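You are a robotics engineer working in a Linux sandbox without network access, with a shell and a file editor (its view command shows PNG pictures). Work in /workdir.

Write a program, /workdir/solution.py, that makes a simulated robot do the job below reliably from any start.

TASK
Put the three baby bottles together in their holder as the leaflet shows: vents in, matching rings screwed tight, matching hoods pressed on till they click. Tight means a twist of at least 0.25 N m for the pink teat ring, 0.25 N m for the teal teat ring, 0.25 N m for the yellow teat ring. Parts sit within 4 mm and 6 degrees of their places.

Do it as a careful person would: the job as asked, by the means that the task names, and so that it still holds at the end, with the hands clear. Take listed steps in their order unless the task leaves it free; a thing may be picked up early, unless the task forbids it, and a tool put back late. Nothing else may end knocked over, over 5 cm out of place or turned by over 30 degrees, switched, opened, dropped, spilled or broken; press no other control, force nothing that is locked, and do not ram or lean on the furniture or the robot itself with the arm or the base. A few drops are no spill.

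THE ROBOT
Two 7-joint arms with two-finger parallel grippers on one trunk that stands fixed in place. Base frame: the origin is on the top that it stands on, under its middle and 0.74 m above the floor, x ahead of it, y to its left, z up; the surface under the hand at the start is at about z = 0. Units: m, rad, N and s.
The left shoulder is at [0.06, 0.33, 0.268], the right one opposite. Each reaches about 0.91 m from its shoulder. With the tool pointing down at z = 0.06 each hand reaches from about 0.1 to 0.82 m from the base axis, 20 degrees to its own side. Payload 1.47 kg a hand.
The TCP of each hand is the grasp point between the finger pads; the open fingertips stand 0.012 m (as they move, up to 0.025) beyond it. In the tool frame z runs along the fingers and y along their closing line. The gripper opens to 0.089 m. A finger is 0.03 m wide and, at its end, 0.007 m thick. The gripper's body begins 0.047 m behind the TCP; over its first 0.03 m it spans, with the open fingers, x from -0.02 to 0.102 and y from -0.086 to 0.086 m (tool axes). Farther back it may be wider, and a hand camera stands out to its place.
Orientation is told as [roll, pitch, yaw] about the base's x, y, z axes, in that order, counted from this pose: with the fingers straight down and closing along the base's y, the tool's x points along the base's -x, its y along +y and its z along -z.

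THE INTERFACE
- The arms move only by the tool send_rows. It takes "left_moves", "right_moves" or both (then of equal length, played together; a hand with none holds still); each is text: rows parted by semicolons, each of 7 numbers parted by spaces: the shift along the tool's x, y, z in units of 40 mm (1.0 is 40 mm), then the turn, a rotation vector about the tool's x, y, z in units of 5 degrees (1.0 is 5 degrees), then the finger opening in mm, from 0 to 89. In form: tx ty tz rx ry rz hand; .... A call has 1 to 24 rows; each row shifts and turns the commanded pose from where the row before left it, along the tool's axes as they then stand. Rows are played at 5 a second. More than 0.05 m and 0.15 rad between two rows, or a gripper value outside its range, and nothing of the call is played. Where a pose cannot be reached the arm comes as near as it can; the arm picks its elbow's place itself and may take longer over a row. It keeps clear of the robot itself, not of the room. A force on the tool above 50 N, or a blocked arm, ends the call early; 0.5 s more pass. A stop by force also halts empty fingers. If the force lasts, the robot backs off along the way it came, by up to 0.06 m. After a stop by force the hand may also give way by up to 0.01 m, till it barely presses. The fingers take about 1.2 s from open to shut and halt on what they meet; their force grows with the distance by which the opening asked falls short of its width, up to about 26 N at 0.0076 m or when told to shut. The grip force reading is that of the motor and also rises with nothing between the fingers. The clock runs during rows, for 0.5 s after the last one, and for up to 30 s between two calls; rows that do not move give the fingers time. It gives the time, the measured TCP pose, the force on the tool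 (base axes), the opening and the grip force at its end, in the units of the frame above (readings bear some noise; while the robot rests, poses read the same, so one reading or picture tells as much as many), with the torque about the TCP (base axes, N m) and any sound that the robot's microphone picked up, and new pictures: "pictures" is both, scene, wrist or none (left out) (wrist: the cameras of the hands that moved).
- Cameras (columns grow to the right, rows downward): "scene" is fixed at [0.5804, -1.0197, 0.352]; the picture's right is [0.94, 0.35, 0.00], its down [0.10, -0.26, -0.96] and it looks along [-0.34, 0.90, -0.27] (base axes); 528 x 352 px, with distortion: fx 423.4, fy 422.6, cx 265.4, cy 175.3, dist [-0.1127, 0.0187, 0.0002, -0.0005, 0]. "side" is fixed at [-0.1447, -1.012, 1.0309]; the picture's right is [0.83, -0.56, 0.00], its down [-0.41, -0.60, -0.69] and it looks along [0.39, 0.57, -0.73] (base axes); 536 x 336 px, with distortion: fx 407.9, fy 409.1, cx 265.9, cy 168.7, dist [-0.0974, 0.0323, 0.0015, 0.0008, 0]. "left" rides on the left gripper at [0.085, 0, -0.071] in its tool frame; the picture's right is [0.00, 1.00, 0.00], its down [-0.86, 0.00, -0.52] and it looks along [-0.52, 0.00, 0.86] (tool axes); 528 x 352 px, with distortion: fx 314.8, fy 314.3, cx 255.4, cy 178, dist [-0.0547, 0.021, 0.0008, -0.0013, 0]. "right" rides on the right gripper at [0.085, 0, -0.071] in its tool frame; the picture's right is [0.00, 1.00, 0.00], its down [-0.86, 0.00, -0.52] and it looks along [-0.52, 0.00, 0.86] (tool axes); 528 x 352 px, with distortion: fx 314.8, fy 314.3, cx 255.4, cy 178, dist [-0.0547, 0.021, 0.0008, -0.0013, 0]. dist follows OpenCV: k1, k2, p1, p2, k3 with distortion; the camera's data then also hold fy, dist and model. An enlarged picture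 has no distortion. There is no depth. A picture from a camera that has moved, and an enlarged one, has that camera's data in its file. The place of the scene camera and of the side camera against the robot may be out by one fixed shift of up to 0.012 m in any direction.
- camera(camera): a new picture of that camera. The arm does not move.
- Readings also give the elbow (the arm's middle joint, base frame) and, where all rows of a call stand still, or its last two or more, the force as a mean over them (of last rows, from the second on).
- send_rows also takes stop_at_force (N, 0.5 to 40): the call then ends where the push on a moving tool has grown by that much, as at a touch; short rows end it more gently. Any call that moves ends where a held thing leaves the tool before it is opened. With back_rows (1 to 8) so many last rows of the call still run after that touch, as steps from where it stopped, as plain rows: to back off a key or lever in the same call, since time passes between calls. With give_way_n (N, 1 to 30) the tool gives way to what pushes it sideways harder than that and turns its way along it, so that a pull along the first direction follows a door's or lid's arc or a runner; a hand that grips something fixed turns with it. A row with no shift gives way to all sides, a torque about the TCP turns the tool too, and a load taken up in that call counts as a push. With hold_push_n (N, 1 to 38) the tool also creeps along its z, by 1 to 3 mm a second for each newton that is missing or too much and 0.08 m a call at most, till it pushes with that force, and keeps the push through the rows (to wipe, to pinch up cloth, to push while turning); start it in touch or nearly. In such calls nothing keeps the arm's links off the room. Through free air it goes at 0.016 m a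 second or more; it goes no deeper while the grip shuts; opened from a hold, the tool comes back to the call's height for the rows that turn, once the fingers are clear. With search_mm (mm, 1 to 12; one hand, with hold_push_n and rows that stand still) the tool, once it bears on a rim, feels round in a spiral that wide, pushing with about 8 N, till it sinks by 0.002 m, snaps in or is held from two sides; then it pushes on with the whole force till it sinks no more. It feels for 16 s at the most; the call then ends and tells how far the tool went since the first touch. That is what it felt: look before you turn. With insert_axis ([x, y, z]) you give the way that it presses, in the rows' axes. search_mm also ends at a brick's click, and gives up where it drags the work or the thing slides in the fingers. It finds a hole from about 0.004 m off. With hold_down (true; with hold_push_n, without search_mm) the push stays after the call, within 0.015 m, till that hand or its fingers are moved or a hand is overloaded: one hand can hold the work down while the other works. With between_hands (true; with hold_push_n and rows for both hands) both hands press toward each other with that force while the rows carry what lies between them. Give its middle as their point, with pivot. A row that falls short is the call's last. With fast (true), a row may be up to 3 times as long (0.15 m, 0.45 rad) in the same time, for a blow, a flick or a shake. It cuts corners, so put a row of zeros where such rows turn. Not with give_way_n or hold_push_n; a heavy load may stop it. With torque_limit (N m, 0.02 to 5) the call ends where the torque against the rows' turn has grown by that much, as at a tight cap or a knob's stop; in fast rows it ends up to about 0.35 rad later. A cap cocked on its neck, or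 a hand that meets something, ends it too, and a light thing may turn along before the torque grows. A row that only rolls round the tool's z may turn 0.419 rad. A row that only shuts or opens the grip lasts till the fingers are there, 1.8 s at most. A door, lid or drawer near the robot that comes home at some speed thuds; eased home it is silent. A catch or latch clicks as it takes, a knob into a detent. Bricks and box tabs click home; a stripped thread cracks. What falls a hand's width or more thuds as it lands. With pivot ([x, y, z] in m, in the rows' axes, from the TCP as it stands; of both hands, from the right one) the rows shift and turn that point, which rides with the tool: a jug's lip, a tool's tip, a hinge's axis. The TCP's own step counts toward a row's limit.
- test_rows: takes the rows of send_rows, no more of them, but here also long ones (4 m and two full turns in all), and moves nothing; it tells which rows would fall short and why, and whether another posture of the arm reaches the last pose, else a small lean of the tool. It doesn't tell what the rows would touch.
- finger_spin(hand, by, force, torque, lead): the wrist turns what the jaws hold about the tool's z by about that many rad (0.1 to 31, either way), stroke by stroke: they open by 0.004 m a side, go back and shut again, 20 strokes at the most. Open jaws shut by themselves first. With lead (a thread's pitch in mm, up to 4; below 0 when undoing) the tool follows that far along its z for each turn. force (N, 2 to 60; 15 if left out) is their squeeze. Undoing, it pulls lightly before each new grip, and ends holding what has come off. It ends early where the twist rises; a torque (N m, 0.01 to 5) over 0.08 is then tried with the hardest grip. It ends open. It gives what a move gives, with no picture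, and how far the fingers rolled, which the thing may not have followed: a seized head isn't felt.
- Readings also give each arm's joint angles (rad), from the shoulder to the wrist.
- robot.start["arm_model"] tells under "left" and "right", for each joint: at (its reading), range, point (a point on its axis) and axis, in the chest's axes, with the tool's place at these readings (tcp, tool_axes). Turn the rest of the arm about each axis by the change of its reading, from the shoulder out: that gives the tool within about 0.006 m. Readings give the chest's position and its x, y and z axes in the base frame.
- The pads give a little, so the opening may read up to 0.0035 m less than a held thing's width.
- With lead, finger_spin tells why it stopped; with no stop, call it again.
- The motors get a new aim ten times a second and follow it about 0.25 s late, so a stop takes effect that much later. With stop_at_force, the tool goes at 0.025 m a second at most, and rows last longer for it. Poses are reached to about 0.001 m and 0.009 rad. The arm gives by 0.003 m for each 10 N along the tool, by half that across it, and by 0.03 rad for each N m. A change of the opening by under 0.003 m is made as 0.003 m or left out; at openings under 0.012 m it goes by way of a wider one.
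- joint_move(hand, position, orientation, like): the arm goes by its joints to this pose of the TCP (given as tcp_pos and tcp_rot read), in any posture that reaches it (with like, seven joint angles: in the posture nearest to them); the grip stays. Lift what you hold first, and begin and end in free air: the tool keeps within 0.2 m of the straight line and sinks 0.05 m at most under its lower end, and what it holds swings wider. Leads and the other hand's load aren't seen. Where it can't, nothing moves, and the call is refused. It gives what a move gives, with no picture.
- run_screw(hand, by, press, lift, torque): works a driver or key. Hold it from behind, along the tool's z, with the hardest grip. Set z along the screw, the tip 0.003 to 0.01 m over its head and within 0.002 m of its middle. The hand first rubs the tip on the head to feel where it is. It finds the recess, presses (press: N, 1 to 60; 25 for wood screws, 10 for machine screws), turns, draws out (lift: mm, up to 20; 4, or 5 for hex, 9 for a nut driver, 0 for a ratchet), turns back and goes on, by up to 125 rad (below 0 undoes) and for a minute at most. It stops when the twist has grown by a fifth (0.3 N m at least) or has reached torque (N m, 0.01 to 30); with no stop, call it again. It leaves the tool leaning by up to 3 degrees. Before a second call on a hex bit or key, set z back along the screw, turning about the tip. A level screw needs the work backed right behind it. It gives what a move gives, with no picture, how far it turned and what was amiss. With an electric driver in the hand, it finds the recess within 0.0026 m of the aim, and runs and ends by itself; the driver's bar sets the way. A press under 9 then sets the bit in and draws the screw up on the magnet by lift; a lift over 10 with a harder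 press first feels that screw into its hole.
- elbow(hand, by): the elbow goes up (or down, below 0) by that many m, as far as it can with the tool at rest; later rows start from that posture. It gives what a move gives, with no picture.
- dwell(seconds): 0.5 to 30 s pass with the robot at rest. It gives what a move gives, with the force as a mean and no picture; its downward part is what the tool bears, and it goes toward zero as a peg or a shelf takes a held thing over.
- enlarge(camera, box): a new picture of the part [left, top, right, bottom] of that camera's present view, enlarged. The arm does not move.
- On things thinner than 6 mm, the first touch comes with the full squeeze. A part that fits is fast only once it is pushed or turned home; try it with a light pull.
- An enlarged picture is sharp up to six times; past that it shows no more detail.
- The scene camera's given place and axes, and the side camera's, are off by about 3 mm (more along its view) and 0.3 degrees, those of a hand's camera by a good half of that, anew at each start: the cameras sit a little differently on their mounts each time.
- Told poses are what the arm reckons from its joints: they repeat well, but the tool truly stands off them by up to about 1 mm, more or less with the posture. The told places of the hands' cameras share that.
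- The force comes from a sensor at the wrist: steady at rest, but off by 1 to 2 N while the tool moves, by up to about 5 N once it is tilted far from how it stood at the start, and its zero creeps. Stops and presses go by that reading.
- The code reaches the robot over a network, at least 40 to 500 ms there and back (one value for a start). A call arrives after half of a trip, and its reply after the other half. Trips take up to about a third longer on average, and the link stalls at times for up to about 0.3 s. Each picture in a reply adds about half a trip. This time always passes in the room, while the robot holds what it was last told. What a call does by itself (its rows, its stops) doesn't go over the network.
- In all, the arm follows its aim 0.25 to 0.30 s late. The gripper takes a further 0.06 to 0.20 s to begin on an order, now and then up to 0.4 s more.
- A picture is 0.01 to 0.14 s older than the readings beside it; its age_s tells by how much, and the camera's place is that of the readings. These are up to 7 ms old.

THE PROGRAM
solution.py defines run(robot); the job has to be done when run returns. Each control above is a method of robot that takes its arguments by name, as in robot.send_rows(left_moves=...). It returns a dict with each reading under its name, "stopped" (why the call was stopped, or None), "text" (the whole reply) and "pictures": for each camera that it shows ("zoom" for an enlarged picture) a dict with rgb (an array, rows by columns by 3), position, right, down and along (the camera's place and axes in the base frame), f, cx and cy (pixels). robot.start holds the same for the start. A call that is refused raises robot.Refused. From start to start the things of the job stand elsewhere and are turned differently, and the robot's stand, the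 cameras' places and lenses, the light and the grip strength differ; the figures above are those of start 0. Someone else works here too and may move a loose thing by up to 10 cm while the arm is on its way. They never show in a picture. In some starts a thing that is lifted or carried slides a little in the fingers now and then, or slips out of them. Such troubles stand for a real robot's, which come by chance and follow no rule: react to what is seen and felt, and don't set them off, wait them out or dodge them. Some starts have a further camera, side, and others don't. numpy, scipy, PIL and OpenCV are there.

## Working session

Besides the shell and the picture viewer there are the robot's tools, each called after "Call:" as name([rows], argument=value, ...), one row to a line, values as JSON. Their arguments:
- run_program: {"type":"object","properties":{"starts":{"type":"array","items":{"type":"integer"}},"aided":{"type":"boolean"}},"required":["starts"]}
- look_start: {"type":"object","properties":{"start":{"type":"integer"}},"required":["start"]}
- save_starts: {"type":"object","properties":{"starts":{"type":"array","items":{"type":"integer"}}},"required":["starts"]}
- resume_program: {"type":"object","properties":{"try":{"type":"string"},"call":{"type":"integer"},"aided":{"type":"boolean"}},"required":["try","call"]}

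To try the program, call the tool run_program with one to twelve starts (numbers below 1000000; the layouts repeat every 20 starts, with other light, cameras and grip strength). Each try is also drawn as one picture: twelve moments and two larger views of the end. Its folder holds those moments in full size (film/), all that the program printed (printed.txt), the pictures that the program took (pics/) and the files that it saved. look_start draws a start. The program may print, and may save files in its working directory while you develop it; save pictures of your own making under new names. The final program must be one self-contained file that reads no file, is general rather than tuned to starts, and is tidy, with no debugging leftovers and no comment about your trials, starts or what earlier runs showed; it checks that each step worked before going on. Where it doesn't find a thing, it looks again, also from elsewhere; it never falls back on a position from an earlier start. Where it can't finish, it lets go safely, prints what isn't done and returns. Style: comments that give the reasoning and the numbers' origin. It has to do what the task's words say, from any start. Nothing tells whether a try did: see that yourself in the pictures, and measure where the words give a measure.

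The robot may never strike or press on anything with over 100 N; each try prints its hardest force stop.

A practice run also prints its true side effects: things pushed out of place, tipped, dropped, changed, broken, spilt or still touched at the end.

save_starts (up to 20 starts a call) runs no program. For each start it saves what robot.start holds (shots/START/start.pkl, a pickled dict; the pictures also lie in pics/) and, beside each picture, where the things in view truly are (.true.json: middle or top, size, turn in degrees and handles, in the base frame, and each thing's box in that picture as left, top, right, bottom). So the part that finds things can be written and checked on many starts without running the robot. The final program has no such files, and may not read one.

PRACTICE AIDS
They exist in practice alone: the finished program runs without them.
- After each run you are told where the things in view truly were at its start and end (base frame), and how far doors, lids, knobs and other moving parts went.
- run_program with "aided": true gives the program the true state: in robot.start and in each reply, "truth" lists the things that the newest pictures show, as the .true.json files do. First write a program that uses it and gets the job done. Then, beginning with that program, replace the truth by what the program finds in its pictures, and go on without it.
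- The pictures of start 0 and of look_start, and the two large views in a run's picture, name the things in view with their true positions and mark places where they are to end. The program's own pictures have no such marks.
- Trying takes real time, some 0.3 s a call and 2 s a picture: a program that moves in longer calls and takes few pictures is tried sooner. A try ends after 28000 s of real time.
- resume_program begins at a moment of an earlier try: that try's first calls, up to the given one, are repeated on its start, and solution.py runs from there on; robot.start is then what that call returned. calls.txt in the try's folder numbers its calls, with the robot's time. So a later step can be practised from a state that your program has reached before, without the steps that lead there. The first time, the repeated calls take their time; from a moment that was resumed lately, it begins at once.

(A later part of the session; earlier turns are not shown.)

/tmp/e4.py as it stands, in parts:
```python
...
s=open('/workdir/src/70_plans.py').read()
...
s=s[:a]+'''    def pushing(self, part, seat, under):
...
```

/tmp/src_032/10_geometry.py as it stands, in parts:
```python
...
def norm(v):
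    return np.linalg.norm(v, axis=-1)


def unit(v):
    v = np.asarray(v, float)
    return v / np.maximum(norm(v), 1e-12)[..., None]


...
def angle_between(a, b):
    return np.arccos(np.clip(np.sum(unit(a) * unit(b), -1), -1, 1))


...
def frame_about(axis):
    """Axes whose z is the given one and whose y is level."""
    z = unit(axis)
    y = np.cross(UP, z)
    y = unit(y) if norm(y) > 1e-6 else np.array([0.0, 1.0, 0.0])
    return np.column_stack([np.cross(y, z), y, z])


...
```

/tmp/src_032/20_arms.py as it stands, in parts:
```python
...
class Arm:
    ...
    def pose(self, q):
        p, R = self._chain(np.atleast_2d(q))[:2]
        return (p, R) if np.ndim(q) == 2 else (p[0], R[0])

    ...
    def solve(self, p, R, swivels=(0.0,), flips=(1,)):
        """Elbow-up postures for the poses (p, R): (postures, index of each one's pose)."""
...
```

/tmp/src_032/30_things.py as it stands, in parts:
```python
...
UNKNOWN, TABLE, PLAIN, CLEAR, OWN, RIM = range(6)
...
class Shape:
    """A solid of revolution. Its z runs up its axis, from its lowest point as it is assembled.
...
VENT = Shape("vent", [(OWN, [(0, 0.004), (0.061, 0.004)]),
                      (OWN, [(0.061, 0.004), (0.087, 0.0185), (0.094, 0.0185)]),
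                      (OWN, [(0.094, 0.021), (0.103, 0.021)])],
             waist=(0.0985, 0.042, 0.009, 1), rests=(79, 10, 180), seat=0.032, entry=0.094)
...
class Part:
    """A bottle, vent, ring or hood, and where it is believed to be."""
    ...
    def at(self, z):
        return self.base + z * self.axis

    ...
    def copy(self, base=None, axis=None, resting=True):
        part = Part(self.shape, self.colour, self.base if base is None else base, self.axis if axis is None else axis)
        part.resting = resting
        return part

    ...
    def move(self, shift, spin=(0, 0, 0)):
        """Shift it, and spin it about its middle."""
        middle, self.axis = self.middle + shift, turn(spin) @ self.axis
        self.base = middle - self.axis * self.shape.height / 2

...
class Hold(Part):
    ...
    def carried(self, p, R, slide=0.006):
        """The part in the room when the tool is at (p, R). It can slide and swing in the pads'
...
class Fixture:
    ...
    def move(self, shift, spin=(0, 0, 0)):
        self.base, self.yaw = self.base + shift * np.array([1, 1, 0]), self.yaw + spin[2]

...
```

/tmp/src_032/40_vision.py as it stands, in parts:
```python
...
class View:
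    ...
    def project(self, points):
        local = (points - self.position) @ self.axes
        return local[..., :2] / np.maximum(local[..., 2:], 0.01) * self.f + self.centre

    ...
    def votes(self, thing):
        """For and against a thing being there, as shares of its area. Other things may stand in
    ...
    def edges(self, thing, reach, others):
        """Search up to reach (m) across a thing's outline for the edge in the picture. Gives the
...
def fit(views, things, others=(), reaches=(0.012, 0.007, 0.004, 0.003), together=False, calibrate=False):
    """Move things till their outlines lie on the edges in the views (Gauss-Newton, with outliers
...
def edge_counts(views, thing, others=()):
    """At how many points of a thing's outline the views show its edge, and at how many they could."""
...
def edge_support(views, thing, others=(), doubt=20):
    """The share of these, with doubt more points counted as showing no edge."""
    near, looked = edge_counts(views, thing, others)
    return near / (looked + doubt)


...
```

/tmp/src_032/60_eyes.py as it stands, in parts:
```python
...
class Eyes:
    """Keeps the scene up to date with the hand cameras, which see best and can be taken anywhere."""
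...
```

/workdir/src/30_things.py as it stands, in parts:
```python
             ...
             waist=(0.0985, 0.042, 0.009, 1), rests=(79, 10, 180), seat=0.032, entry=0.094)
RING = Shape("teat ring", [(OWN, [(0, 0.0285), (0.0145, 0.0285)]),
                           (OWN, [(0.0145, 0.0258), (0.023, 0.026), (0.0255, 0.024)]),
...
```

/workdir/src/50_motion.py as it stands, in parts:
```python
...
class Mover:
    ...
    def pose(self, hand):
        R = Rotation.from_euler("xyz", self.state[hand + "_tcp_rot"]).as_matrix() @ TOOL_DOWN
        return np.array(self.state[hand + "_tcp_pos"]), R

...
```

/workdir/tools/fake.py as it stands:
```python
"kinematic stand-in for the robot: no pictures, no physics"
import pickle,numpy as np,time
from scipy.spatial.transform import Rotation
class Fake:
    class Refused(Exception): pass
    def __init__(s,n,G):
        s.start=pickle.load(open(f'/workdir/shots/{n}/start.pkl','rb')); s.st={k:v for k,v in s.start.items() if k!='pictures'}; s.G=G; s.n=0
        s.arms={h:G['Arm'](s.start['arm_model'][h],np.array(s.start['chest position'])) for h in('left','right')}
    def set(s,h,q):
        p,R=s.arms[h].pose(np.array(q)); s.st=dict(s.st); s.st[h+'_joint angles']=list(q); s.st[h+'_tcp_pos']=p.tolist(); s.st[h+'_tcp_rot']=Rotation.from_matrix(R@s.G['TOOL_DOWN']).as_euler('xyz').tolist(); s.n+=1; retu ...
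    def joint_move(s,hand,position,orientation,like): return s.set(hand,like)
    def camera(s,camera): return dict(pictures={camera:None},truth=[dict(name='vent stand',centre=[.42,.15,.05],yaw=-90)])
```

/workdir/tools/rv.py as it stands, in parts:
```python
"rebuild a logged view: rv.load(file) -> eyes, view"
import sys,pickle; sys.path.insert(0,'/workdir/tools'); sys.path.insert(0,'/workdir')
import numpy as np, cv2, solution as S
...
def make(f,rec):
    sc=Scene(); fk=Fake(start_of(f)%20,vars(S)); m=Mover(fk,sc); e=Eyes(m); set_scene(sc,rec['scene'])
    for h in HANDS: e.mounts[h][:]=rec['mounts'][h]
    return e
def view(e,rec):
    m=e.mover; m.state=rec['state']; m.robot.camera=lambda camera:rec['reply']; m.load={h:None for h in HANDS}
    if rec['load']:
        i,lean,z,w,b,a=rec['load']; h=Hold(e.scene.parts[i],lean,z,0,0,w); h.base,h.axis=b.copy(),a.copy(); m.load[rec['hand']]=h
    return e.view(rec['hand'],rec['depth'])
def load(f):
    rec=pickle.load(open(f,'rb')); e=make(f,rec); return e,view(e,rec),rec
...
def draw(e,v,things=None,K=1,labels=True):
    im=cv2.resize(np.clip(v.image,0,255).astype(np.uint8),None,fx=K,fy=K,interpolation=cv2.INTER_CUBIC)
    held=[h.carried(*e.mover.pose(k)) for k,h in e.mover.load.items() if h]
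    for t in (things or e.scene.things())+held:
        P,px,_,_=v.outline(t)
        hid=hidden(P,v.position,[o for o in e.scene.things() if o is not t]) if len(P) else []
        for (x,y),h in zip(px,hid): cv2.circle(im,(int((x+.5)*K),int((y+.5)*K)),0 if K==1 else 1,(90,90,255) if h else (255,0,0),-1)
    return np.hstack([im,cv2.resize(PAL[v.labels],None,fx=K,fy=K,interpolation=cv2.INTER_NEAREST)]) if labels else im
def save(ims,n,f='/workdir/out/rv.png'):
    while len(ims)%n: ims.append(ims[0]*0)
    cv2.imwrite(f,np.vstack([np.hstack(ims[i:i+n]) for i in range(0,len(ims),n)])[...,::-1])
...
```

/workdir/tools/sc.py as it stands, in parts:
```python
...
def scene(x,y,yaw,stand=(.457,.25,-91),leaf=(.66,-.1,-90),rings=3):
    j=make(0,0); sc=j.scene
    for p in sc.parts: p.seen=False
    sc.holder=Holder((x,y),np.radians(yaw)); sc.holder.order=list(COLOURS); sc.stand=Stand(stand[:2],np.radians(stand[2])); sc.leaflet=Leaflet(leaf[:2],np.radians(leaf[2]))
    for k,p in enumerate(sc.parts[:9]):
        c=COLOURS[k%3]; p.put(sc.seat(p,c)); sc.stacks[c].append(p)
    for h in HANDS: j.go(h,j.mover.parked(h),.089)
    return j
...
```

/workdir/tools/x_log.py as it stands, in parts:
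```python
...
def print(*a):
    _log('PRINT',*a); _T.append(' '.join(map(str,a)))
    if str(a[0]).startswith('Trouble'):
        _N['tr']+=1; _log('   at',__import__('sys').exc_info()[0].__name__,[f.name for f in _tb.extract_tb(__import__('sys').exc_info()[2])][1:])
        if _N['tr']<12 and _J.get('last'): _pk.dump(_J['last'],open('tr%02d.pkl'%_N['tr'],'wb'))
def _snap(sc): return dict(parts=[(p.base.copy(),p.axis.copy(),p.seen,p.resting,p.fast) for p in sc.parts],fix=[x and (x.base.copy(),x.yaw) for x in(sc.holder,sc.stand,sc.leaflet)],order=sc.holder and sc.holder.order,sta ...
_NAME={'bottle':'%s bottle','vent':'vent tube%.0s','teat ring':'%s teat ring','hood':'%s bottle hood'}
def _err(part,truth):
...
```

View /workdir/out/rv.png

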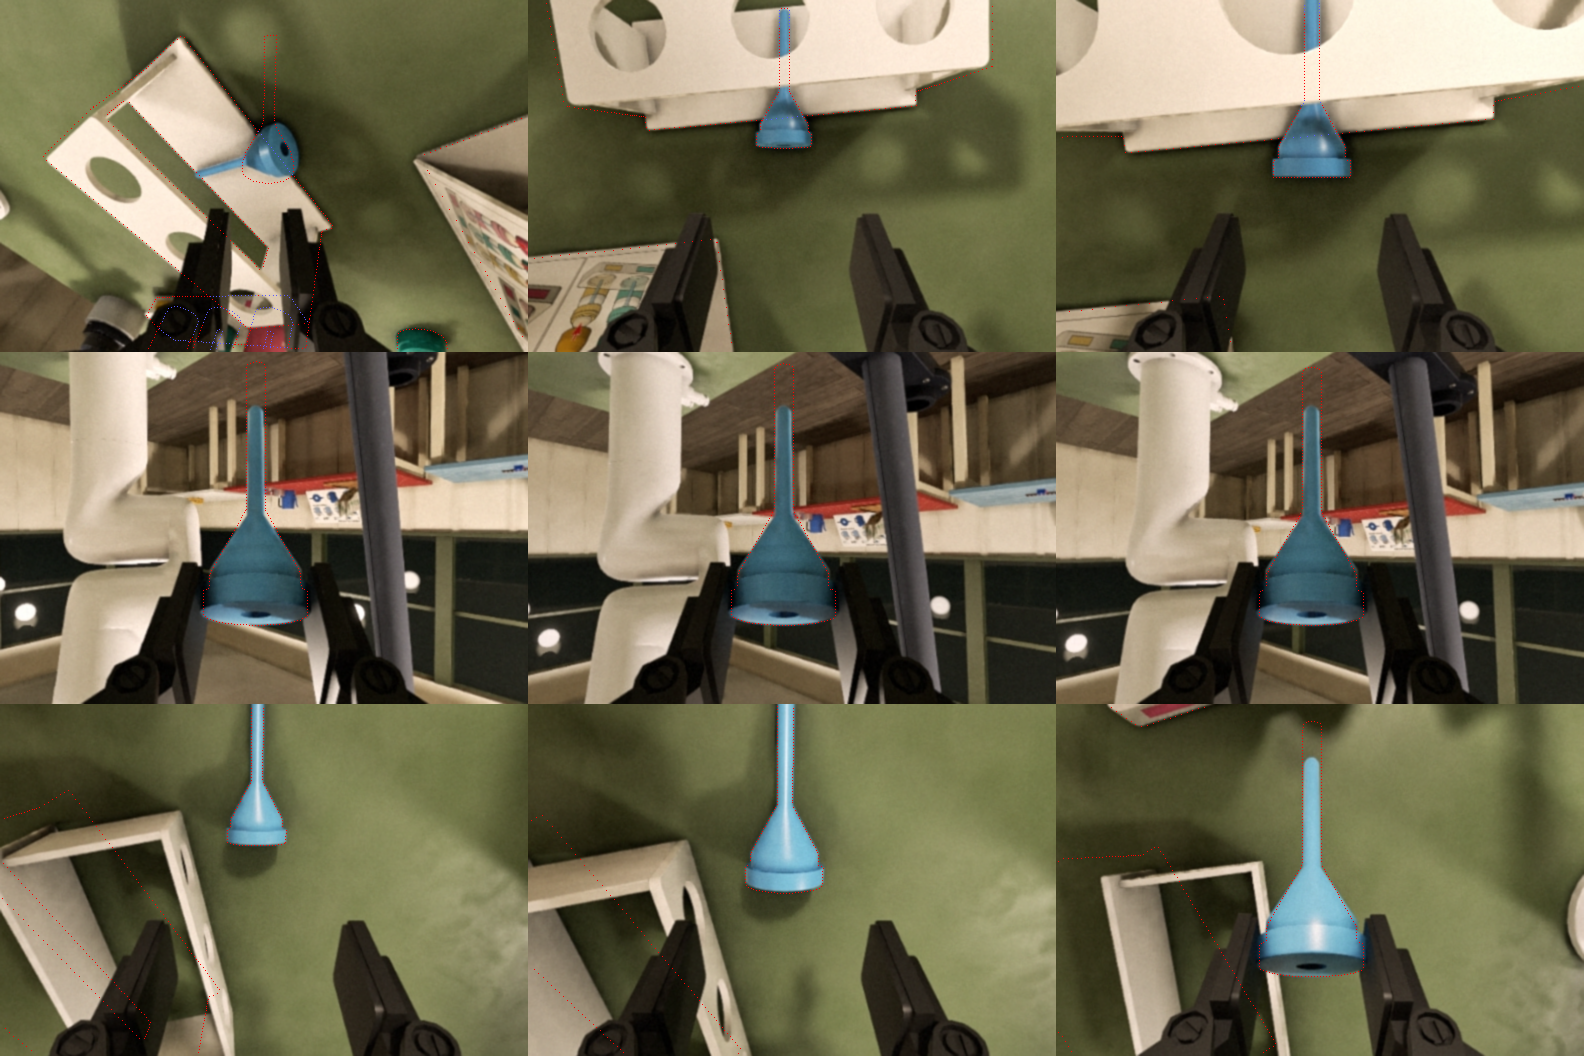

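```bash
cd /workdir; cat > /tmp/t3.py <<'EOF'
import sys,time,re,glob; sys.path.insert(0,'/workdir/tools')
from rv import *
NAME={'bottle':'%s bottle','vent':'vent tube%.0s','teat ring':'%s teat ring','hood':'%s bottle hood'}
OUT=[]
def ml(view,hold,p,R):
    best=hold.carried(p,R,slide=0.001); grip,axis=best.at(hold.z),best.axis
    fit([view],[best],reaches=(0.003,0.002,0.0015)); C=[best]
    for swing in (0,.25,-.25,.55,-.55):
        part=hold.carried(p,R); part.move(np.zeros(3),R[:,1]*swing); part.move(grip-part.at(hold.z))
        fit([view],[part],reaches=(0.012,0.008,0.006,0.004,0.003,0.002,0.0015)); C.append(part)
    OUT[-1]['c']=[dict(n=edge_counts([view],c),v=view.votes(c),sw=angle_between(c.axis,axis),sh=norm(c.at(hold.z)-grip),tilt=c.tilt,mid=c.middle) for c in C]
    return best
Eyes.measure_load=staticmethod(ml)
for f in sorted(glob.glob('/workdir/runs/03[012]_start*/v*.pkl'))[int(sys.argv[1])::2]:
    rec=pickle.load(open(f,'rb'))
    if not rec['load']: continue
    e=make(f,rec); p=e.scene.parts[rec['load'][0]]
    T=[t for t in rec['reply'].get('truth') or() if t['name']==NAME[p.shape.name]%p.colour]
    if not T: continue
    tcp=np.array(rec['state'][rec['hand']+'_tcp_pos']); T=min(T,key=lambda t:norm(tcp-t['centre']))
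    OUT.append(dict(f=f,name=p.shape.name,lean=rec['load'][1],T=T)); view(e,rec)
pickle.dump(OUT,open('/tmp/loads%s.pkl'%sys.argv[1],'wb'))
EOF
export OMP_NUM_THREADS=1; python3 /tmp/t3.py 0 & python3 /tmp/t3.py 1; wait
cat > /tmp/t4.py <<'EOF'
import pickle,numpy as np
O=sorted(pickle.load(open('/tmp/loads0.pkl','rb'))+pickle.load(open('/tmp/loads1.pkl','rb')),key=lambda o:o['f']); print(len(O))
for o in O:
    for c in o['c']:
        c['s']=c['n'][0]/(c['n'][1]+20); c['e']=np.linalg.norm(c['mid']-o['T']['centre'])*1e3; c['et']=np.degrees(c['tilt'])-o['T']['tilt']
    c0=o['c'][0]; b=max(o['c'][1:],key=lambda c:c['s'])
    f=lambda c:'%d/%d s%.2f v%.2f/%.2f sw%.0f sh%.0f e%.1f et%.0f'%(*c['n'],c['s'],*c['v'],np.degrees(c['sw']),c['sh']*1e3,c['e'],c['et'])
    if c0['e']>4 or abs(c0['et'])>6 or (b['s']>c0['s']+.08 and (b['e']>4 or abs(b['et'])>6)): print(o['f'][14:-4],o['name'],round(np.degrees(o['lean'])),'|',f(c0),'|',f(b))
EOF
python3 /tmp/t4.py
```

```text
597
030_start0/v023 vent -60 | 155/183 s0.76 v0.75/0.04 sw0 sh1 e2.1 et-0 | 188/182 s0.93 v0.83/0.03 sw2 sh8 e4.4 et1
030_start0/v024 vent -60 | 154/184 s0.75 v0.74/0.05 sw0 sh0 e2.3 et-1 | 185/182 s0.92 v0.83/0.04 sw7 sh0 e6.4 et6
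030_start0/v033 vent -72 | 154/184 s0.75 v0.64/0.04 sw1 sh1 e2.2 et-1 | 185/182 s0.92 v0.72/0.04 sw2 sh5 e4.5 et0
030_start0/v034 vent -72 | 155/184 s0.76 v0.66/0.04 sw1 sh0 e1.7 et-1 | 186/183 s0.92 v0.74/0.03 sw4 sh5 e5.9 et2
030_start12/v034 vent -60 | 123/177 s0.62 v0.66/0.07 sw1 sh1 e7.9 et-7 | 189/188 s0.91 v0.84/0.04 sw3 sh10 e3.7 et-5
030_start3/v019 vent -72 | 179/188 s0.86 v0.64/0.08 sw0 sh2 e4.2 et-1 | 181/187 s0.87 v0.67/0.09 sw5 sh1 e6.5 et3
030_start3/v066 hood 0 | 35/60 s0.44 v0.73/0.11 sw1 sh1 e3.3 et-13 | 44/45 s0.68 v0.66/0.08 sw14 sh4 e1.6 et1
030_start3/v067 hood 0 | 25/64 s0.30 v0.74/0.11 sw3 sh2 e6.0 et-11 | 31/48 s0.46 v0.66/0.08 sw2 sh8 e9.2 et-12
030_start6/v024 vent -60 | 179/183 s0.88 v0.71/0.05 sw0 sh2 e4.5 et-1 | 182/184 s0.89 v0.72/0.05 sw4 sh5 e4.9 et3
030_start6/v028 vent -60 | 152/180 s0.76 v0.67/0.06 sw0 sh1 e2.0 et-1 | 182/180 s0.91 v0.75/0.04 sw4 sh11 e6.5 et3
030_start6/v029 vent -60 | 151/179 s0.76 v0.68/0.06 sw1 sh1 e2.4 et-0 | 183/181 s0.91 v0.75/0.05 sw5 sh11 e7.1 et4
030_start6/v061 hood 0 | 43/65 s0.51 v0.75/0.08 sw1 sh1 e4.7 et-10 | 53/59 s0.67 v0.72/0.06 sw17 sh1 e4.4 et6
030_start6/v062 hood 0 | 23/68 s0.26 v0.77/0.12 sw3 sh2 e5.2 et-9 | 32/64 s0.38 v0.76/0.09 sw0 sh6 e7.0 et-12
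030_start7/v028 vent -40 | 139/164 s0.76 v0.77/0.04 sw1 sh2 e2.2 et0 | 170/166 s0.91 v0.87/0.02 sw5 sh12 e7.5 et4
030_start7/v029 vent -40 | 142/166 s0.76 v0.78/0.03 sw1 sh1 e2.2 et1 | 170/166 s0.91 v0.87/0.02 sw4 sh10 e7.2 et4
030_start7/v065 hood 0 | 46/63 s0.55 v0.74/0.08 sw2 sh1 e2.4 et-9 | 53/50 s0.76 v0.68/0.06 sw12 sh5 e1.2 et1
030_start7/v066 hood 0 | 25/68 s0.28 v0.77/0.14 sw2 sh2 e4.7 et-9 | 33/53 s0.45 v0.69/0.10 sw2 sh7 e4.0 et-9
030_start9/v023 vent 72 | 69/83 s0.67 v0.81/0.02 sw0 sh1 e0.7 et-1 | 75/74 s0.80 v0.87/0.00 sw7 sh3 e6.8 et6
030_start9/v024 vent 72 | 63/83 s0.61 v0.81/0.01 sw0 sh0 e1.7 et-1 | 71/72 s0.77 v0.86/0.01 sw36 sh3 e30.2 et35
030_start9/v029 vent -60 | 155/179 s0.78 v0.74/0.07 sw0 sh1 e1.1 et-1 | 182/179 s0.91 v0.81/0.05 sw2 sh8 e4.8 et1
030_start9/v061 hood -15 | 32/73 s0.34 v0.78/0.04 sw2 sh1 e4.3 et-10 | 58/56 s0.76 v0.72/0.02 sw11 sh8 e1.3 et-0
030_start9/v062 hood -15 | 22/76 s0.23 v0.79/0.15 sw1 sh0 e5.3 et-10 | 43/52 s0.60 v0.70/0.11 sw11 sh9 e2.6 et-0
030_start9/v071 hood 0 | 29/64 s0.35 v0.73/0.12 sw1 sh1 e3.8 et-15 | 41/47 s0.61 v0.66/0.09 sw17 sh4 e1.6 et1
030_start9/v072 hood 0 | 38/65 s0.45 v0.75/0.07 sw3 sh2 e5.3 et-13 | 50/55 s0.67 v0.71/0.04 sw9 sh5 e4.3 et-7
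030_start9/v079 hood 0 | 30/71 s0.33 v0.76/0.11 sw0 sh1 e5.6 et-8 | 49/51 s0.69 v0.67/0.07 sw13 sh7 e1.1 et5
030_start9/v080 hood 0 | 21/72 s0.23 v0.72/0.19 sw2 sh2 e4.9 et-6 | 27/58 s0.35 v0.69/0.17 sw23 sh2 e4.9 et16
031_start1/v020 vent -40 | 144/166 s0.77 v0.81/0.02 sw2 sh2 e1.8 et1 | 174/167 s0.93 v0.88/0.01 sw4 sh8 e5.8 et3
031_start1/v021 vent -40 | 143/165 s0.77 v0.82/0.03 sw1 sh1 e2.9 et-0 | 173/168 s0.92 v0.87/0.02 sw3 sh6 e5.9 et2
031_start10/v023 vent -72 | 154/183 s0.76 v0.65/0.06 sw0 sh2 e1.6 et0 | 183/185 s0.89 v0.71/0.05 sw2 sh7 e4.6 et2
031_start10/v024 vent -72 | 154/183 s0.76 v0.66/0.05 sw0 sh1 e1.6 et-1 | 180/181 s0.90 v0.73/0.05 sw7 sh1 e7.0 et6
031_start10/v038 vent -60 | 152/178 s0.77 v0.68/0.04 sw0 sh2 e3.0 et-3 | 183/181 s0.91 v0.80/0.02 sw2 sh7 e5.8 et-1
031_start10/v039 vent -60 | 152/180 s0.76 v0.68/0.05 sw1 sh0 e2.1 et-3 | 180/179 s0.90 v0.79/0.02 sw1 sh7 e5.5 et-3
031_start11/v018 vent -40 | 152/165 s0.82 v0.82/0.03 sw2 sh3 e1.6 et1 | 171/169 s0.90 v0.87/0.03 sw4 sh8 e4.9 et3
031_start14/v018 vent 72 | 62/83 s0.60 v0.76/0.03 sw1 sh1 e1.1 et-0 | 70/75 s0.74 v0.85/0.02 sw12 sh4 e11.8 et11
031_start14/v019 vent 72 | 52/86 s0.49 v0.76/0.03 sw0 sh1 e1.6 et0 | 66/74 s0.70 v0.91/0.02 sw37 sh9 e33.4 et37
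031_start14/v020 vent 72 | 65/74 s0.69 v0.88/0.06 sw0 sh1 e33.6 et-37 | 66/74 s0.70 v0.87/0.07 sw4 sh0 e36.1 et-33
031_start14/v021 vent 72 | 66/75 s0.69 v0.91/0.03 sw0 sh0 e33.4 et-37 | 70/79 s0.71 v0.92/0.02 sw33 sh1 e11.1 et-4
031_start14/v022 vent 72 | 66/75 s0.69 v0.89/0.05 sw0 sh0 e33.8 et-37 | 70/78 s0.71 v0.89/0.04 sw33 sh1 e12.0 et-4
031_start14/v023 vent 72 | 64/75 s0.67 v0.91/0.03 sw0 sh0 e33.3 et-37 | 70/78 s0.71 v0.92/0.02 sw32 sh1 e11.7 et-4
031_start14/v024 vent 72 | 60/75 s0.63 v0.92/0.04 sw0 sh0 e34.7 et-37 | 64/75 s0.67 v0.92/0.03 sw32 sh1 e13.2 et-5
031_start14/v025 vent 72 | 59/75 s0.62 v0.91/0.05 sw0 sh0 e33.9 et-37 | 62/77 s0.64 v0.91/0.04 sw32 sh1 e12.3 et-5
031_start14/v026 vent 72 | 62/75 s0.65 v0.92/0.04 sw0 sh0 e34.5 et-38 | 66/77 s0.68 v0.92/0.03 sw32 sh1 e13.0 et-6
031_start14/v027 vent 72 | 61/76 s0.64 v0.92/0.05 sw0 sh0 e34.5 et-38 | 65/77 s0.67 v0.92/0.03 sw32 sh1 e13.4 et-6
031_start14/v028 vent 72 | 61/76 s0.64 v0.92/0.05 sw0 sh0 e35.2 et-38 | 66/76 s0.69 v0.92/0.03 sw32 sh1 e13.3 et-6
031_start14/v029 vent 72 | 59/76 s0.61 v0.92/0.06 sw0 sh0 e35.9 et-38 | 63/78 s0.64 v0.92/0.04 sw32 sh1 e13.9 et-6
031_start14/v030 vent 72 | 62/76 s0.65 v0.92/0.05 sw0 sh0 e35.8 et-38 | 60/75 s0.63 v0.91/0.05 sw1 sh1 e34.6 et-37
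031_start14/v031 vent 72 | 60/75 s0.63 v0.93/0.05 sw0 sh0 e35.2 et-39 | 65/78 s0.66 v0.93/0.04 sw32 sh2 e14.0 et-7
031_start14/v032 vent 72 | 59/76 s0.61 v0.92/0.05 sw0 sh0 e36.0 et-39 | 62/77 s0.64 v0.92/0.07 sw2 sh1 e35.5 et-37
031_start14/v033 vent 72 | 59/76 s0.61 v0.93/0.05 sw0 sh0 e36.0 et-40 | 63/79 s0.64 v0.93/0.05 sw32 sh1 e15.2 et-8
031_start14/v034 vent 72 | 55/75 s0.58 v0.93/0.06 sw0 sh1 e37.7 et-40 | 64/75 s0.67 v0.87/0.03 sw30 sh7 e11.2 et-10
031_start14/v035 vent 72 | 60/75 s0.63 v0.94/0.06 sw0 sh0 e37.9 et-41 | 62/75 s0.65 v0.93/0.07 sw1 sh0 e37.3 et-40
031_start15/v008 bottle -30 | 81/129 s0.54 v0.62/0.06 sw1 sh2 e4.3 et-2 | 133/134 s0.86 v0.72/0.00 sw3 sh6 e1.1 et0
031_start17/v018 vent -60 | 158/188 s0.76 v0.67/0.06 sw0 sh1 e1.7 et-1 | 188/187 s0.91 v0.79/0.05 sw4 sh4 e7.1 et3
031_start17/v019 vent -60 | 157/186 s0.76 v0.68/0.06 sw1 sh0 e2.0 et-0 | 190/189 s0.91 v0.76/0.05 sw1 sh7 e7.4 et-1
031_start17/v023 vent -87 | 181/178 s0.91 v0.63/0.05 sw2 sh3 e4.4 et2 | 183/179 s0.92 v0.66/0.05 sw1 sh5 e6.3 et1
031_start18/v018 vent -50 | 154/182 s0.76 v0.73/0.06 sw0 sh1 e1.5 et-1 | 183/188 s0.88 v0.80/0.05 sw5 sh11 e6.4 et4
031_start18/v019 vent -50 | 158/184 s0.77 v0.75/0.05 sw1 sh1 e2.2 et-0 | 187/188 s0.90 v0.82/0.04 sw6 sh11 e6.4 et5
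031_start2/v019 vent -60 | 183/179 s0.92 v0.76/0.03 sw0 sh2 e4.6 et1 | 182/178 s0.92 v0.77/0.03 sw1 sh2 e5.9 et1
031_start2/v024 vent -72 | 176/183 s0.87 v0.64/0.06 sw0 sh1 e4.6 et-1 | 175/182 s0.87 v0.66/0.06 sw2 sh1 e6.0 et1
031_start2/v029 vent -60 | 184/184 s0.90 v0.74/0.04 sw1 sh3 e4.1 et1 | 185/185 s0.90 v0.75/0.04 sw2 sh5 e5.2 et2
031_start4/v003 bottle 0 | 79/116 s0.58 v0.44/0.01 sw1 sh1 e6.2 et-1 | 121/121 s0.86 v0.51/0.00 sw0 sh7 e1.1 et-0
031_start4/v029 vent 72 | 39/80 s0.39 v0.63/0.06 sw0 sh1 e0.9 et0 | 45/71 s0.49 v0.67/0.06 sw33 sh4 e26.1 et33
031_start4/v030 vent 72 | 34/81 s0.34 v0.64/0.06 sw0 sh0 e1.4 et0 | 47/72 s0.51 v0.68/0.06 sw5 sh3 e6.1 et6
031_start8/v018 vent -60 | 158/187 s0.76 v0.69/0.06 sw0 sh2 e1.6 et-1 | 184/188 s0.88 v0.77/0.06 sw0 sh6 e5.9 et-1
031_start8/v019 vent -60 | 157/187 s0.76 v0.69/0.07 sw1 sh1 e1.7 et-0 | 184/188 s0.88 v0.78/0.06 sw1 sh5 e6.0 et0
032_start1/v023 vent 87 | 35/82 s0.34 v0.44/0.19 sw2 sh2 e1.2 et1 | 51/92 s0.46 v0.55/0.13 sw8 sh17 e12.8 et7
032_start1/v024 vent 87 | 35/82 s0.34 v0.43/0.20 sw0 sh0 e1.4 et-2 | 52/93 s0.46 v0.53/0.13 sw10 sh18 e12.0 et8
032_start1/v028 vent -50 | 142/180 s0.71 v0.73/0.09 sw0 sh1 e2.2 et-5 | 180/172 s0.94 v0.86/0.02 sw3 sh5 e4.5 et-3
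032_start1/v029 vent -50 | 179/172 s0.93 v0.85/0.02 sw0 sh0 e4.4 et-2 | 184/176 s0.94 v0.84/0.02 sw3 sh3 e4.8 et0
032_start14/v019 vent -72 | 185/192 s0.87 v0.70/0.05 sw0 sh1 e4.6 et-1 | 188/192 s0.89 v0.70/0.05 sw1 sh1 e5.2 et0
032_start14/v024 vent -40 | 164/162 s0.90 v0.88/0.00 sw0 sh1 e4.1 et-1 | 165/162 s0.91 v0.90/0.00 sw0 sh2 e4.9 et-1
032_start15/v037 vent -60 | 151/177 s0.77 v0.73/0.02 sw0 sh1 e3.2 et-1 | 184/176 s0.94 v0.83/0.01 sw2 sh8 e5.6 et0
032_start15/v038 vent -60 | 151/178 s0.76 v0.74/0.02 sw1 sh0 e2.9 et-0 | 187/176 s0.95 v0.83/0.01 sw2 sh8 e6.0 et1
032_start16/v024 vent -72 | 184/187 s0.89 v0.69/0.06 sw0 sh2 e4.5 et-2 | 183/189 s0.88 v0.70/0.06 sw1 sh4 e5.3 et-1
032_start4/v019 vent -60 | 157/186 s0.76 v0.69/0.06 sw0 sh0 e2.9 et-4 | 188/187 s0.91 v0.75/0.04 sw11 sh14 e1.5 et7
032_start4/v029 vent -60 | 99/183 s0.49 v0.56/0.08 sw0 sh1 e23.1 et-28 | 148/149 s0.88 v0.85/0.01 sw27 sh2 e0.9 et-1
032_start4/v030 vent -60 | 147/182 s0.73 v0.78/0.05 sw0 sh1 e7.8 et-23 | 151/149 s0.89 v0.86/0.03 sw22 sh9 e1.1 et-1
032_start4/v031 vent -60 | 148/182 s0.73 v0.78/0.08 sw0 sh0 e7.9 et-23 | 153/150 s0.90 v0.85/0.03 sw22 sh9 e1.0 et-1
032_start4/v032 vent -60 | 148/179 s0.74 v0.79/0.05 sw0 sh0 e7.4 et-22 | 152/149 s0.90 v0.85/0.03 sw21 sh9 e0.9 et-1
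032_start4/v033 vent -60 | 149/180 s0.74 v0.80/0.08 sw0 sh0 e5.8 et-22 | 154/149 s0.91 v0.85/0.04 sw21 sh9 e1.9 et-1
032_start4/v034 vent -60 | 130/178 s0.66 v0.68/0.16 sw1 sh0 e6.0 et22 | 138/149 s0.82 v0.72/0.10 sw21 sh10 e1.3 et1
032_start4/v035 vent -60 | 136/178 s0.69 v0.73/0.13 sw0 sh0 e5.8 et21 | 141/148 s0.84 v0.77/0.08 sw21 sh10 e1.5 et1
```

```bash
cd /workdir; cat > /tmp/t5.py <<'EOF'
import sys; sys.path.insert(0,'/workdir/tools')
from rv import *
def ml(view,hold,p,R):
    best=hold.carried(p,R,slide=0.001); fit([view],[best],reaches=(0.003,0.002,0.0015)); hold.base, hold.axis = (best.base - p) @ R, best.axis @ R
    pts,ac,off,n=view.edges(best,0.004,()); view.dbg=(view.project(pts),view.project(pts+ac*off[:,None]),off,(pts-best.base)@best.axis)
    return best
Eyes.measure_load=staticmethod(ml)
ims=[]
for f in ['030_start0/v023','031_start17/v018','031_start1/v020','032_start1/v023']:
    e,v,rec=load('/workdir/runs/%s.pkl'%f); K=3; im=draw(e,v,things=[e.scene.holder],K=K,labels=False)
    a,b,off,z=v.dbg
    for (x,y),o in zip(b,off): cv2.circle(im,(int((x+.5)*K),int((y+.5)*K)),1,(0,255,0) if abs(o)<.0014 else (255,255,0),-1)
    ims.append(im[:,170*K:340*K])
    print(f,[(round(zz*1e3),(off[(z>zz-.004)&(z<=zz+.004)].mean()*1e3).round(1)) for zz in np.arange(0,.105,.008) if ((z>zz-.004)&(z<=zz+.004)).any()])
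save(ims,4)
EOF
OMP_NUM_THREADS=1 python3 /tmp/t5.py | sed 's/np.float64//g'
```

```text
030_start0/v023 [(8, (-0.3)), (16, (-0.0)), (24, (0.0)), (32, (-0.1)), (40, (-0.1)), (48, (-0.2)), (56, (-0.3)), (64, (-0.0)), (72, (-0.1)), (80, (-0.1)), (88, (-1.6)), (104, (-2.1))]
031_start17/v018 [(8, (-0.4)), (16, (-0.4)), (24, (-0.4)), (32, (-0.4)), (40, (-0.4)), (48, (-0.4)), (56, (-0.1)), (64, (0.0)), (72, (-0.1)), (80, (-0.1)), (88, (-1.6)), (104, (-2.6))]
031_start1/v020 [(0, (-0.1)), (8, (-0.1)), (16, (-0.1)), (24, (-0.1)), (32, (0.0)), (40, (-0.2)), (48, (-0.2)), (56, (-0.2)), (64, (-0.1)), (72, (0.1)), (80, (-0.0)), (88, (-0.7)), (96, (-1.1)), (104, (-2.4))]
032_start1/v023 [(104, (-0.0))]
```

View /workdir/out/rv.png

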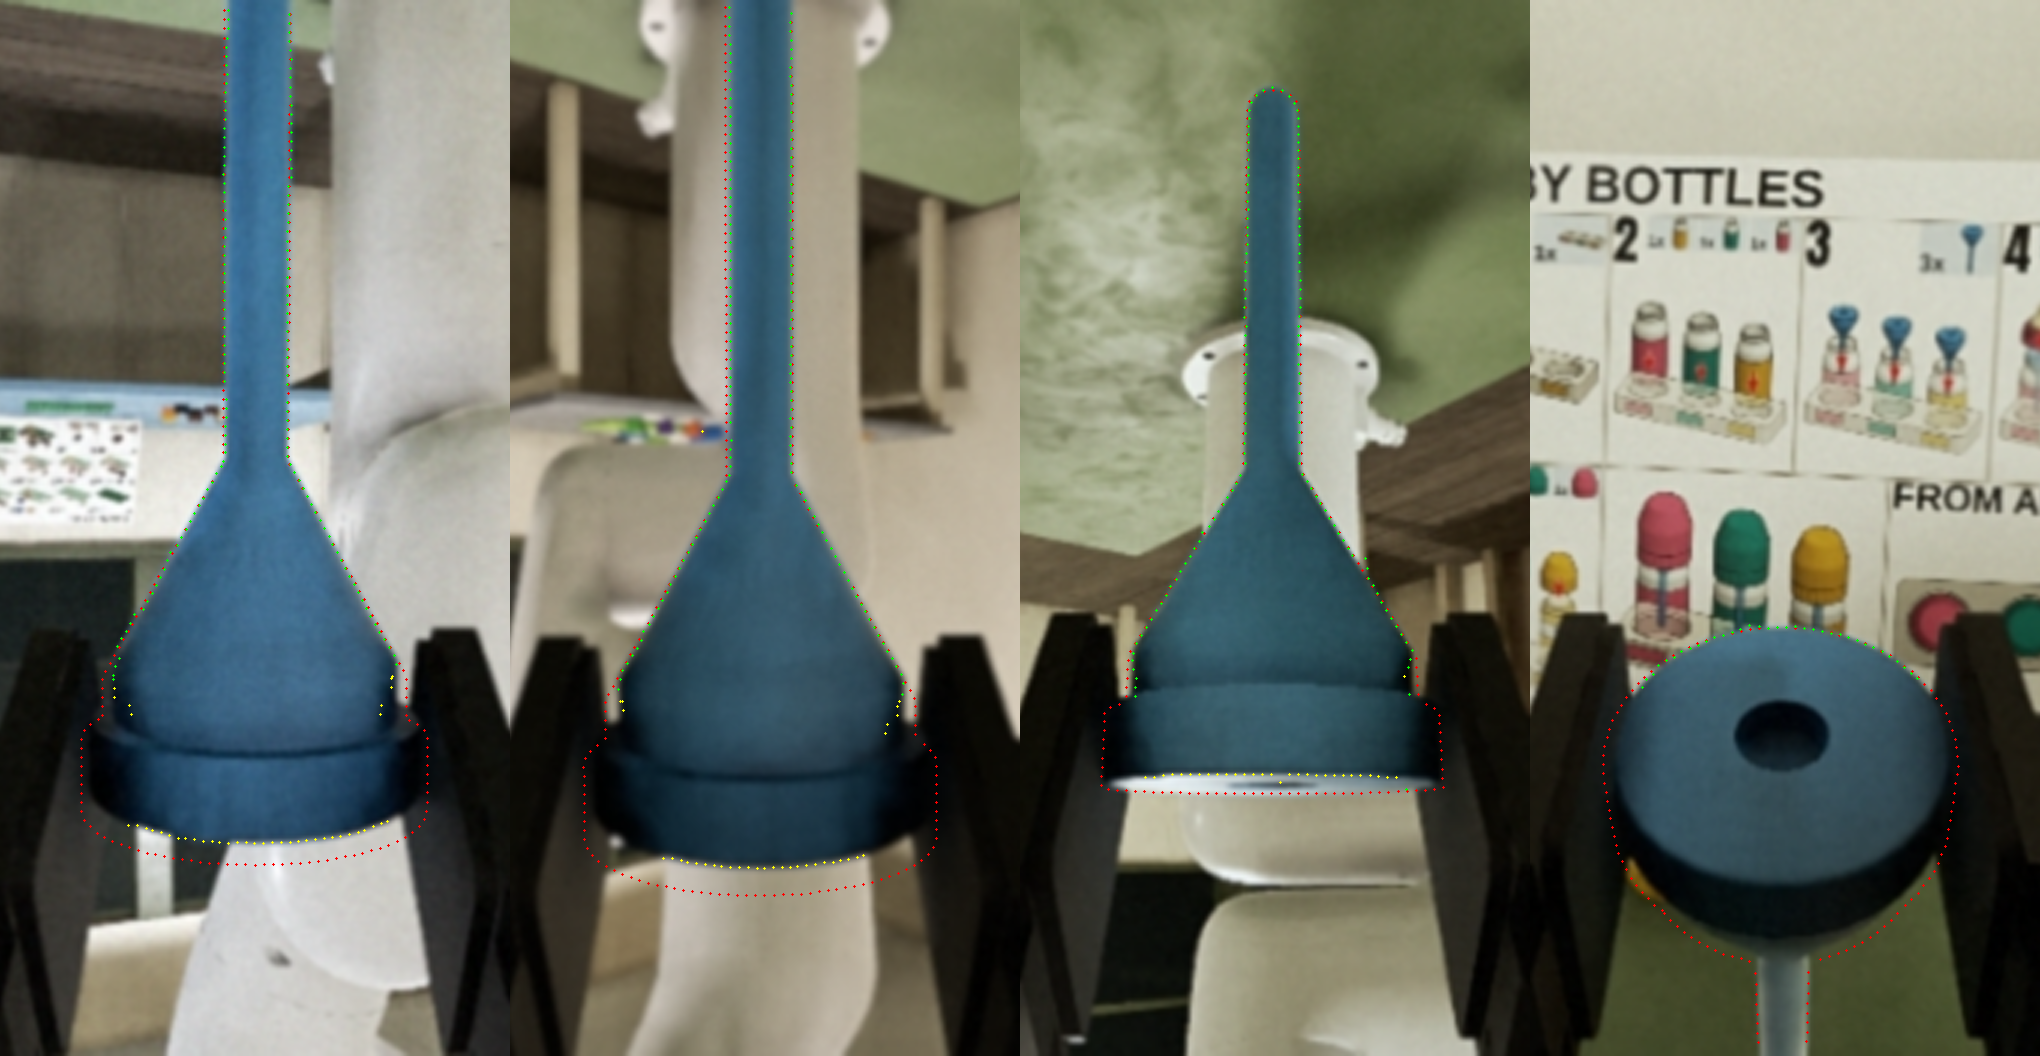

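```bash
cd /workdir; cat > /tmp/t6.py <<'EOF'
import sys,glob,re; sys.path.insert(0,'/workdir/tools')
from rv import *
# gather vent views (lying, close; and held) with truth
D=[]
def ml(view,hold,p,R):
    view.held=hold.carried(p,R); view.lab0=view.labels.copy(); return view.held
Eyes.measure_load=staticmethod(ml)
for d in sorted(glob.glob('/workdir/runs/03[012]_start*')):
    try: L=open(d+'/log.txt').read()
    except: continue
    ns=[int(n) for n in re.findall(r'look (\d+) blue vent moved .*tilt 7\d/79',L)]
    ns+=[int(n) for n in re.findall(r'load blue vent.*\n.*look (\d+)',L)]
    for n in ns:
        try: rec=pickle.load(open(d+'/v%03d.pkl'%n,'rb'))
        except: continue
        e=make(d+'/',rec); v=view(e,rec); tcp=e.mover.pose(rec['hand'])[0]
        T=[t for t in rec['reply'].get('truth') or() if t['name']=='vent tube']
        if not T: continue
        T=min(T,key=lambda t:norm(tcp-t['centre']))
        if rec['load']:
            if rec['load'][1]>0 or rec['load'][3]<.02: continue
            v.labels=v.lab0; p=v.held; R=e.mover.pose(rec['hand'])[1]
        else: p=min([p for p in e.scene.parts if p.shape is VENT and p.seen],key=lambda p:norm(p.middle-T['centre'])); R=None
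        if norm(p.middle-T['centre'])>.01: continue
        D.append(dict(v=v,base=p.base,axis=p.axis,R=R,T=T,f=d[-10:]+str(n)))
pickle.dump(D,open('/tmp/vents.pkl','wb')); print(len(D),sum(x['R'] is not None for x in D),D[0]['T'])
EOF
OMP_NUM_THREADS=1 python3 /tmp/t6.py
```

```text
Traceback (most recent call last):
  File "/tmp/t6.py", line 26, in <module>
    pickle.dump(D,open('/tmp/vents.pkl','wb')); print(len(D),sum(x['R'] is not None for x in D),D[0]['T'])
    ~~~~~~~~~~~^^^^^^^^^^^^^^^^^^^^^^^^^^^^^^^
AttributeError: Can't get local object 'Hold.carried.<locals>.<lambda>'
```

```bash
cd /workdir; sed -i 's/v.labels=v.lab0; p=v.held;/v.labels=v.lab0; p=v.held; del v.held;/' /tmp/t6.py; OMP_NUM_THREADS=1 python3 /tmp/t6.py
cat > /tmp/t7.py <<'EOF'
import sys; sys.path.insert(0,'/workdir/tools')
from rv import *
D=pickle.load(open('/tmp/vents.pkl','rb'))
def shape(x):
    rt,z1,z2,r2,z3,r3,z4=x
    return Shape('vent',[(OWN,[(0,rt),(z1,rt)]),(OWN,[(z1,rt),(z2,r2),(z3,r2)]),(OWN,[(z3,r3),(z4,r3)])],VENT.waist,(79,10,180),VENT.seat,VENT.entry)
x=np.array([.004,.061,.087,.0185,.094,.021,.103])
for it in range(7):
    sh=shape(x); rows=[]; rhs=[]; E=[]; sup=[]
    N=np.zeros((7,7)); g=np.zeros(7)
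    for d in D:
        p=Part(sh,'blue',d['base'],d['axis']); v=d['v']
        if d['R'] is not None: p.freedom=lambda R=d['R']:(R,[.006,.001,.006,.005,.2,.005])
        fit([v],[p],reaches=(.005,.004,.003,.002)); d['base'],d['axis']=p.base,p.axis
        pts,ac,off,n=v.edges(p,.003,()); z=(pts-p.base)@p.axis; rad=unit(pts-p.base-z[:,None]*p.axis)
        ar,az=(ac*rad).sum(1),ac@p.axis; r=norm(pts-p.base-z[:,None]*p.axis)
        J=np.zeros((len(z),7))
        for i in range(len(z)):
            if z[i]<=x[1]+1e-6: J[i,0]=ar[i]
            elif z[i]<x[2]-1e-6: k=(z[i]-x[1])/(x[2]-x[1]); J[i,:4]=ar[i]*(1-k),az[i]*(1-k),az[i]*k,ar[i]*k
            elif r[i]<(x[3]+x[5])/2 and z[i]<x[4]+1e-6: J[i,3]=ar[i]; J[i,2]=az[i]*(z[i]<x[2]+1e-4)
            else: k=(z[i]-x[4])/(x[6]-x[4]); J[i,4:]=az[i]*(1-k),ar[i],az[i]*k
        P=np.hstack([ac,np.cross(pts-p.middle,ac)]); w=.3/(.0004**2)/(1+(off/.001)**2)**2
        A=np.hstack([J,P]); H=A.T@(A*w[:,None]); b=A.T@(w*off)
        e=p.middle-d['T']['centre']; H[7:10,7:10]+=np.eye(3)/.0012**2; b[7:10]-=e/.0012**2
        ax=frame_about(p.axis)[:,1]; et=p.tilt-np.radians(d['T']['tilt']); H[10:,10:]+=np.eye(3)/.1**2
        if d['R'] is None: H[10:,10:]+=np.outer(ax,ax)/.01**2; b[10:]-=ax*et/.01**2
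        K=np.linalg.solve(H[7:,7:],H[7:,:7]); N+=H[:7,:7]-H[:7,7:]@K; g+=b[:7]-K.T@b[7:]
        E.append((d['R'] is not None,e@unit(p.middle-v.position)*1e3,e@p.axis*1e3,norm(e)*1e3,np.degrees(et),edge_support([v],p)))
    E=np.array(E); print((x*1e3).round(2),'lying',E[E[:,0]==0,1:].mean(0).round(2),'held',E[E[:,0]==1,1:].mean(0).round(2))
    x=x+np.linalg.solve(N+np.eye(7)/.002**2,g)
EOF
OMP_NUM_THREADS=1 python3 /tmp/t7.py
```

```text
223 136 {'name': 'vent tube', 'centre': [0.43, -0.093, 0.013], 'size': [0.042, 0.042, 0.103], 'yaw': 143.0, 'tilt': 79, 'foot_top_z': [-0.017, 0.043]}
[  4.   61.   87.   18.5  94.   21.  103. ] lying [ 0.14  0.08  1.15 -0.28  0.79] held [4.2  0.9  4.9  1.   0.89]
[  3.95  61.16  86.55  17.92  93.77  21.1  102.53] lying [-1.01  0.17  1.75 -0.46  0.79] held [2.73 0.6  3.52 0.65 0.89]
[  3.94  61.08  86.19  17.76  93.55  21.11 102.39] lying [-1.55  0.27  2.2  -0.4   0.79] held [2.48 0.64 3.31 0.57 0.89]
[  3.94  61.04  86.07  17.71  93.48  21.12 102.35] lying [-1.79  0.31  2.42 -0.33  0.79] held [2.45 0.66 3.3  0.55 0.89]
[  3.94  61.02  86.01  17.69  93.45  21.12 102.34] lying [-1.9   0.33  2.53 -0.28  0.79] held [2.45 0.67 3.3  0.54 0.88]
[  3.94  61.02  85.99  17.68  93.44  21.12 102.34] lying [-1.96  0.33  2.6  -0.25  0.79] held [2.45 0.68 3.3  0.53 0.88]
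[  3.94  61.03  85.98  17.68  93.45  21.12 102.34] lying [-2.01  0.33  2.63 -0.22  0.79] held [2.45 0.67 3.31 0.52 0.88]
```

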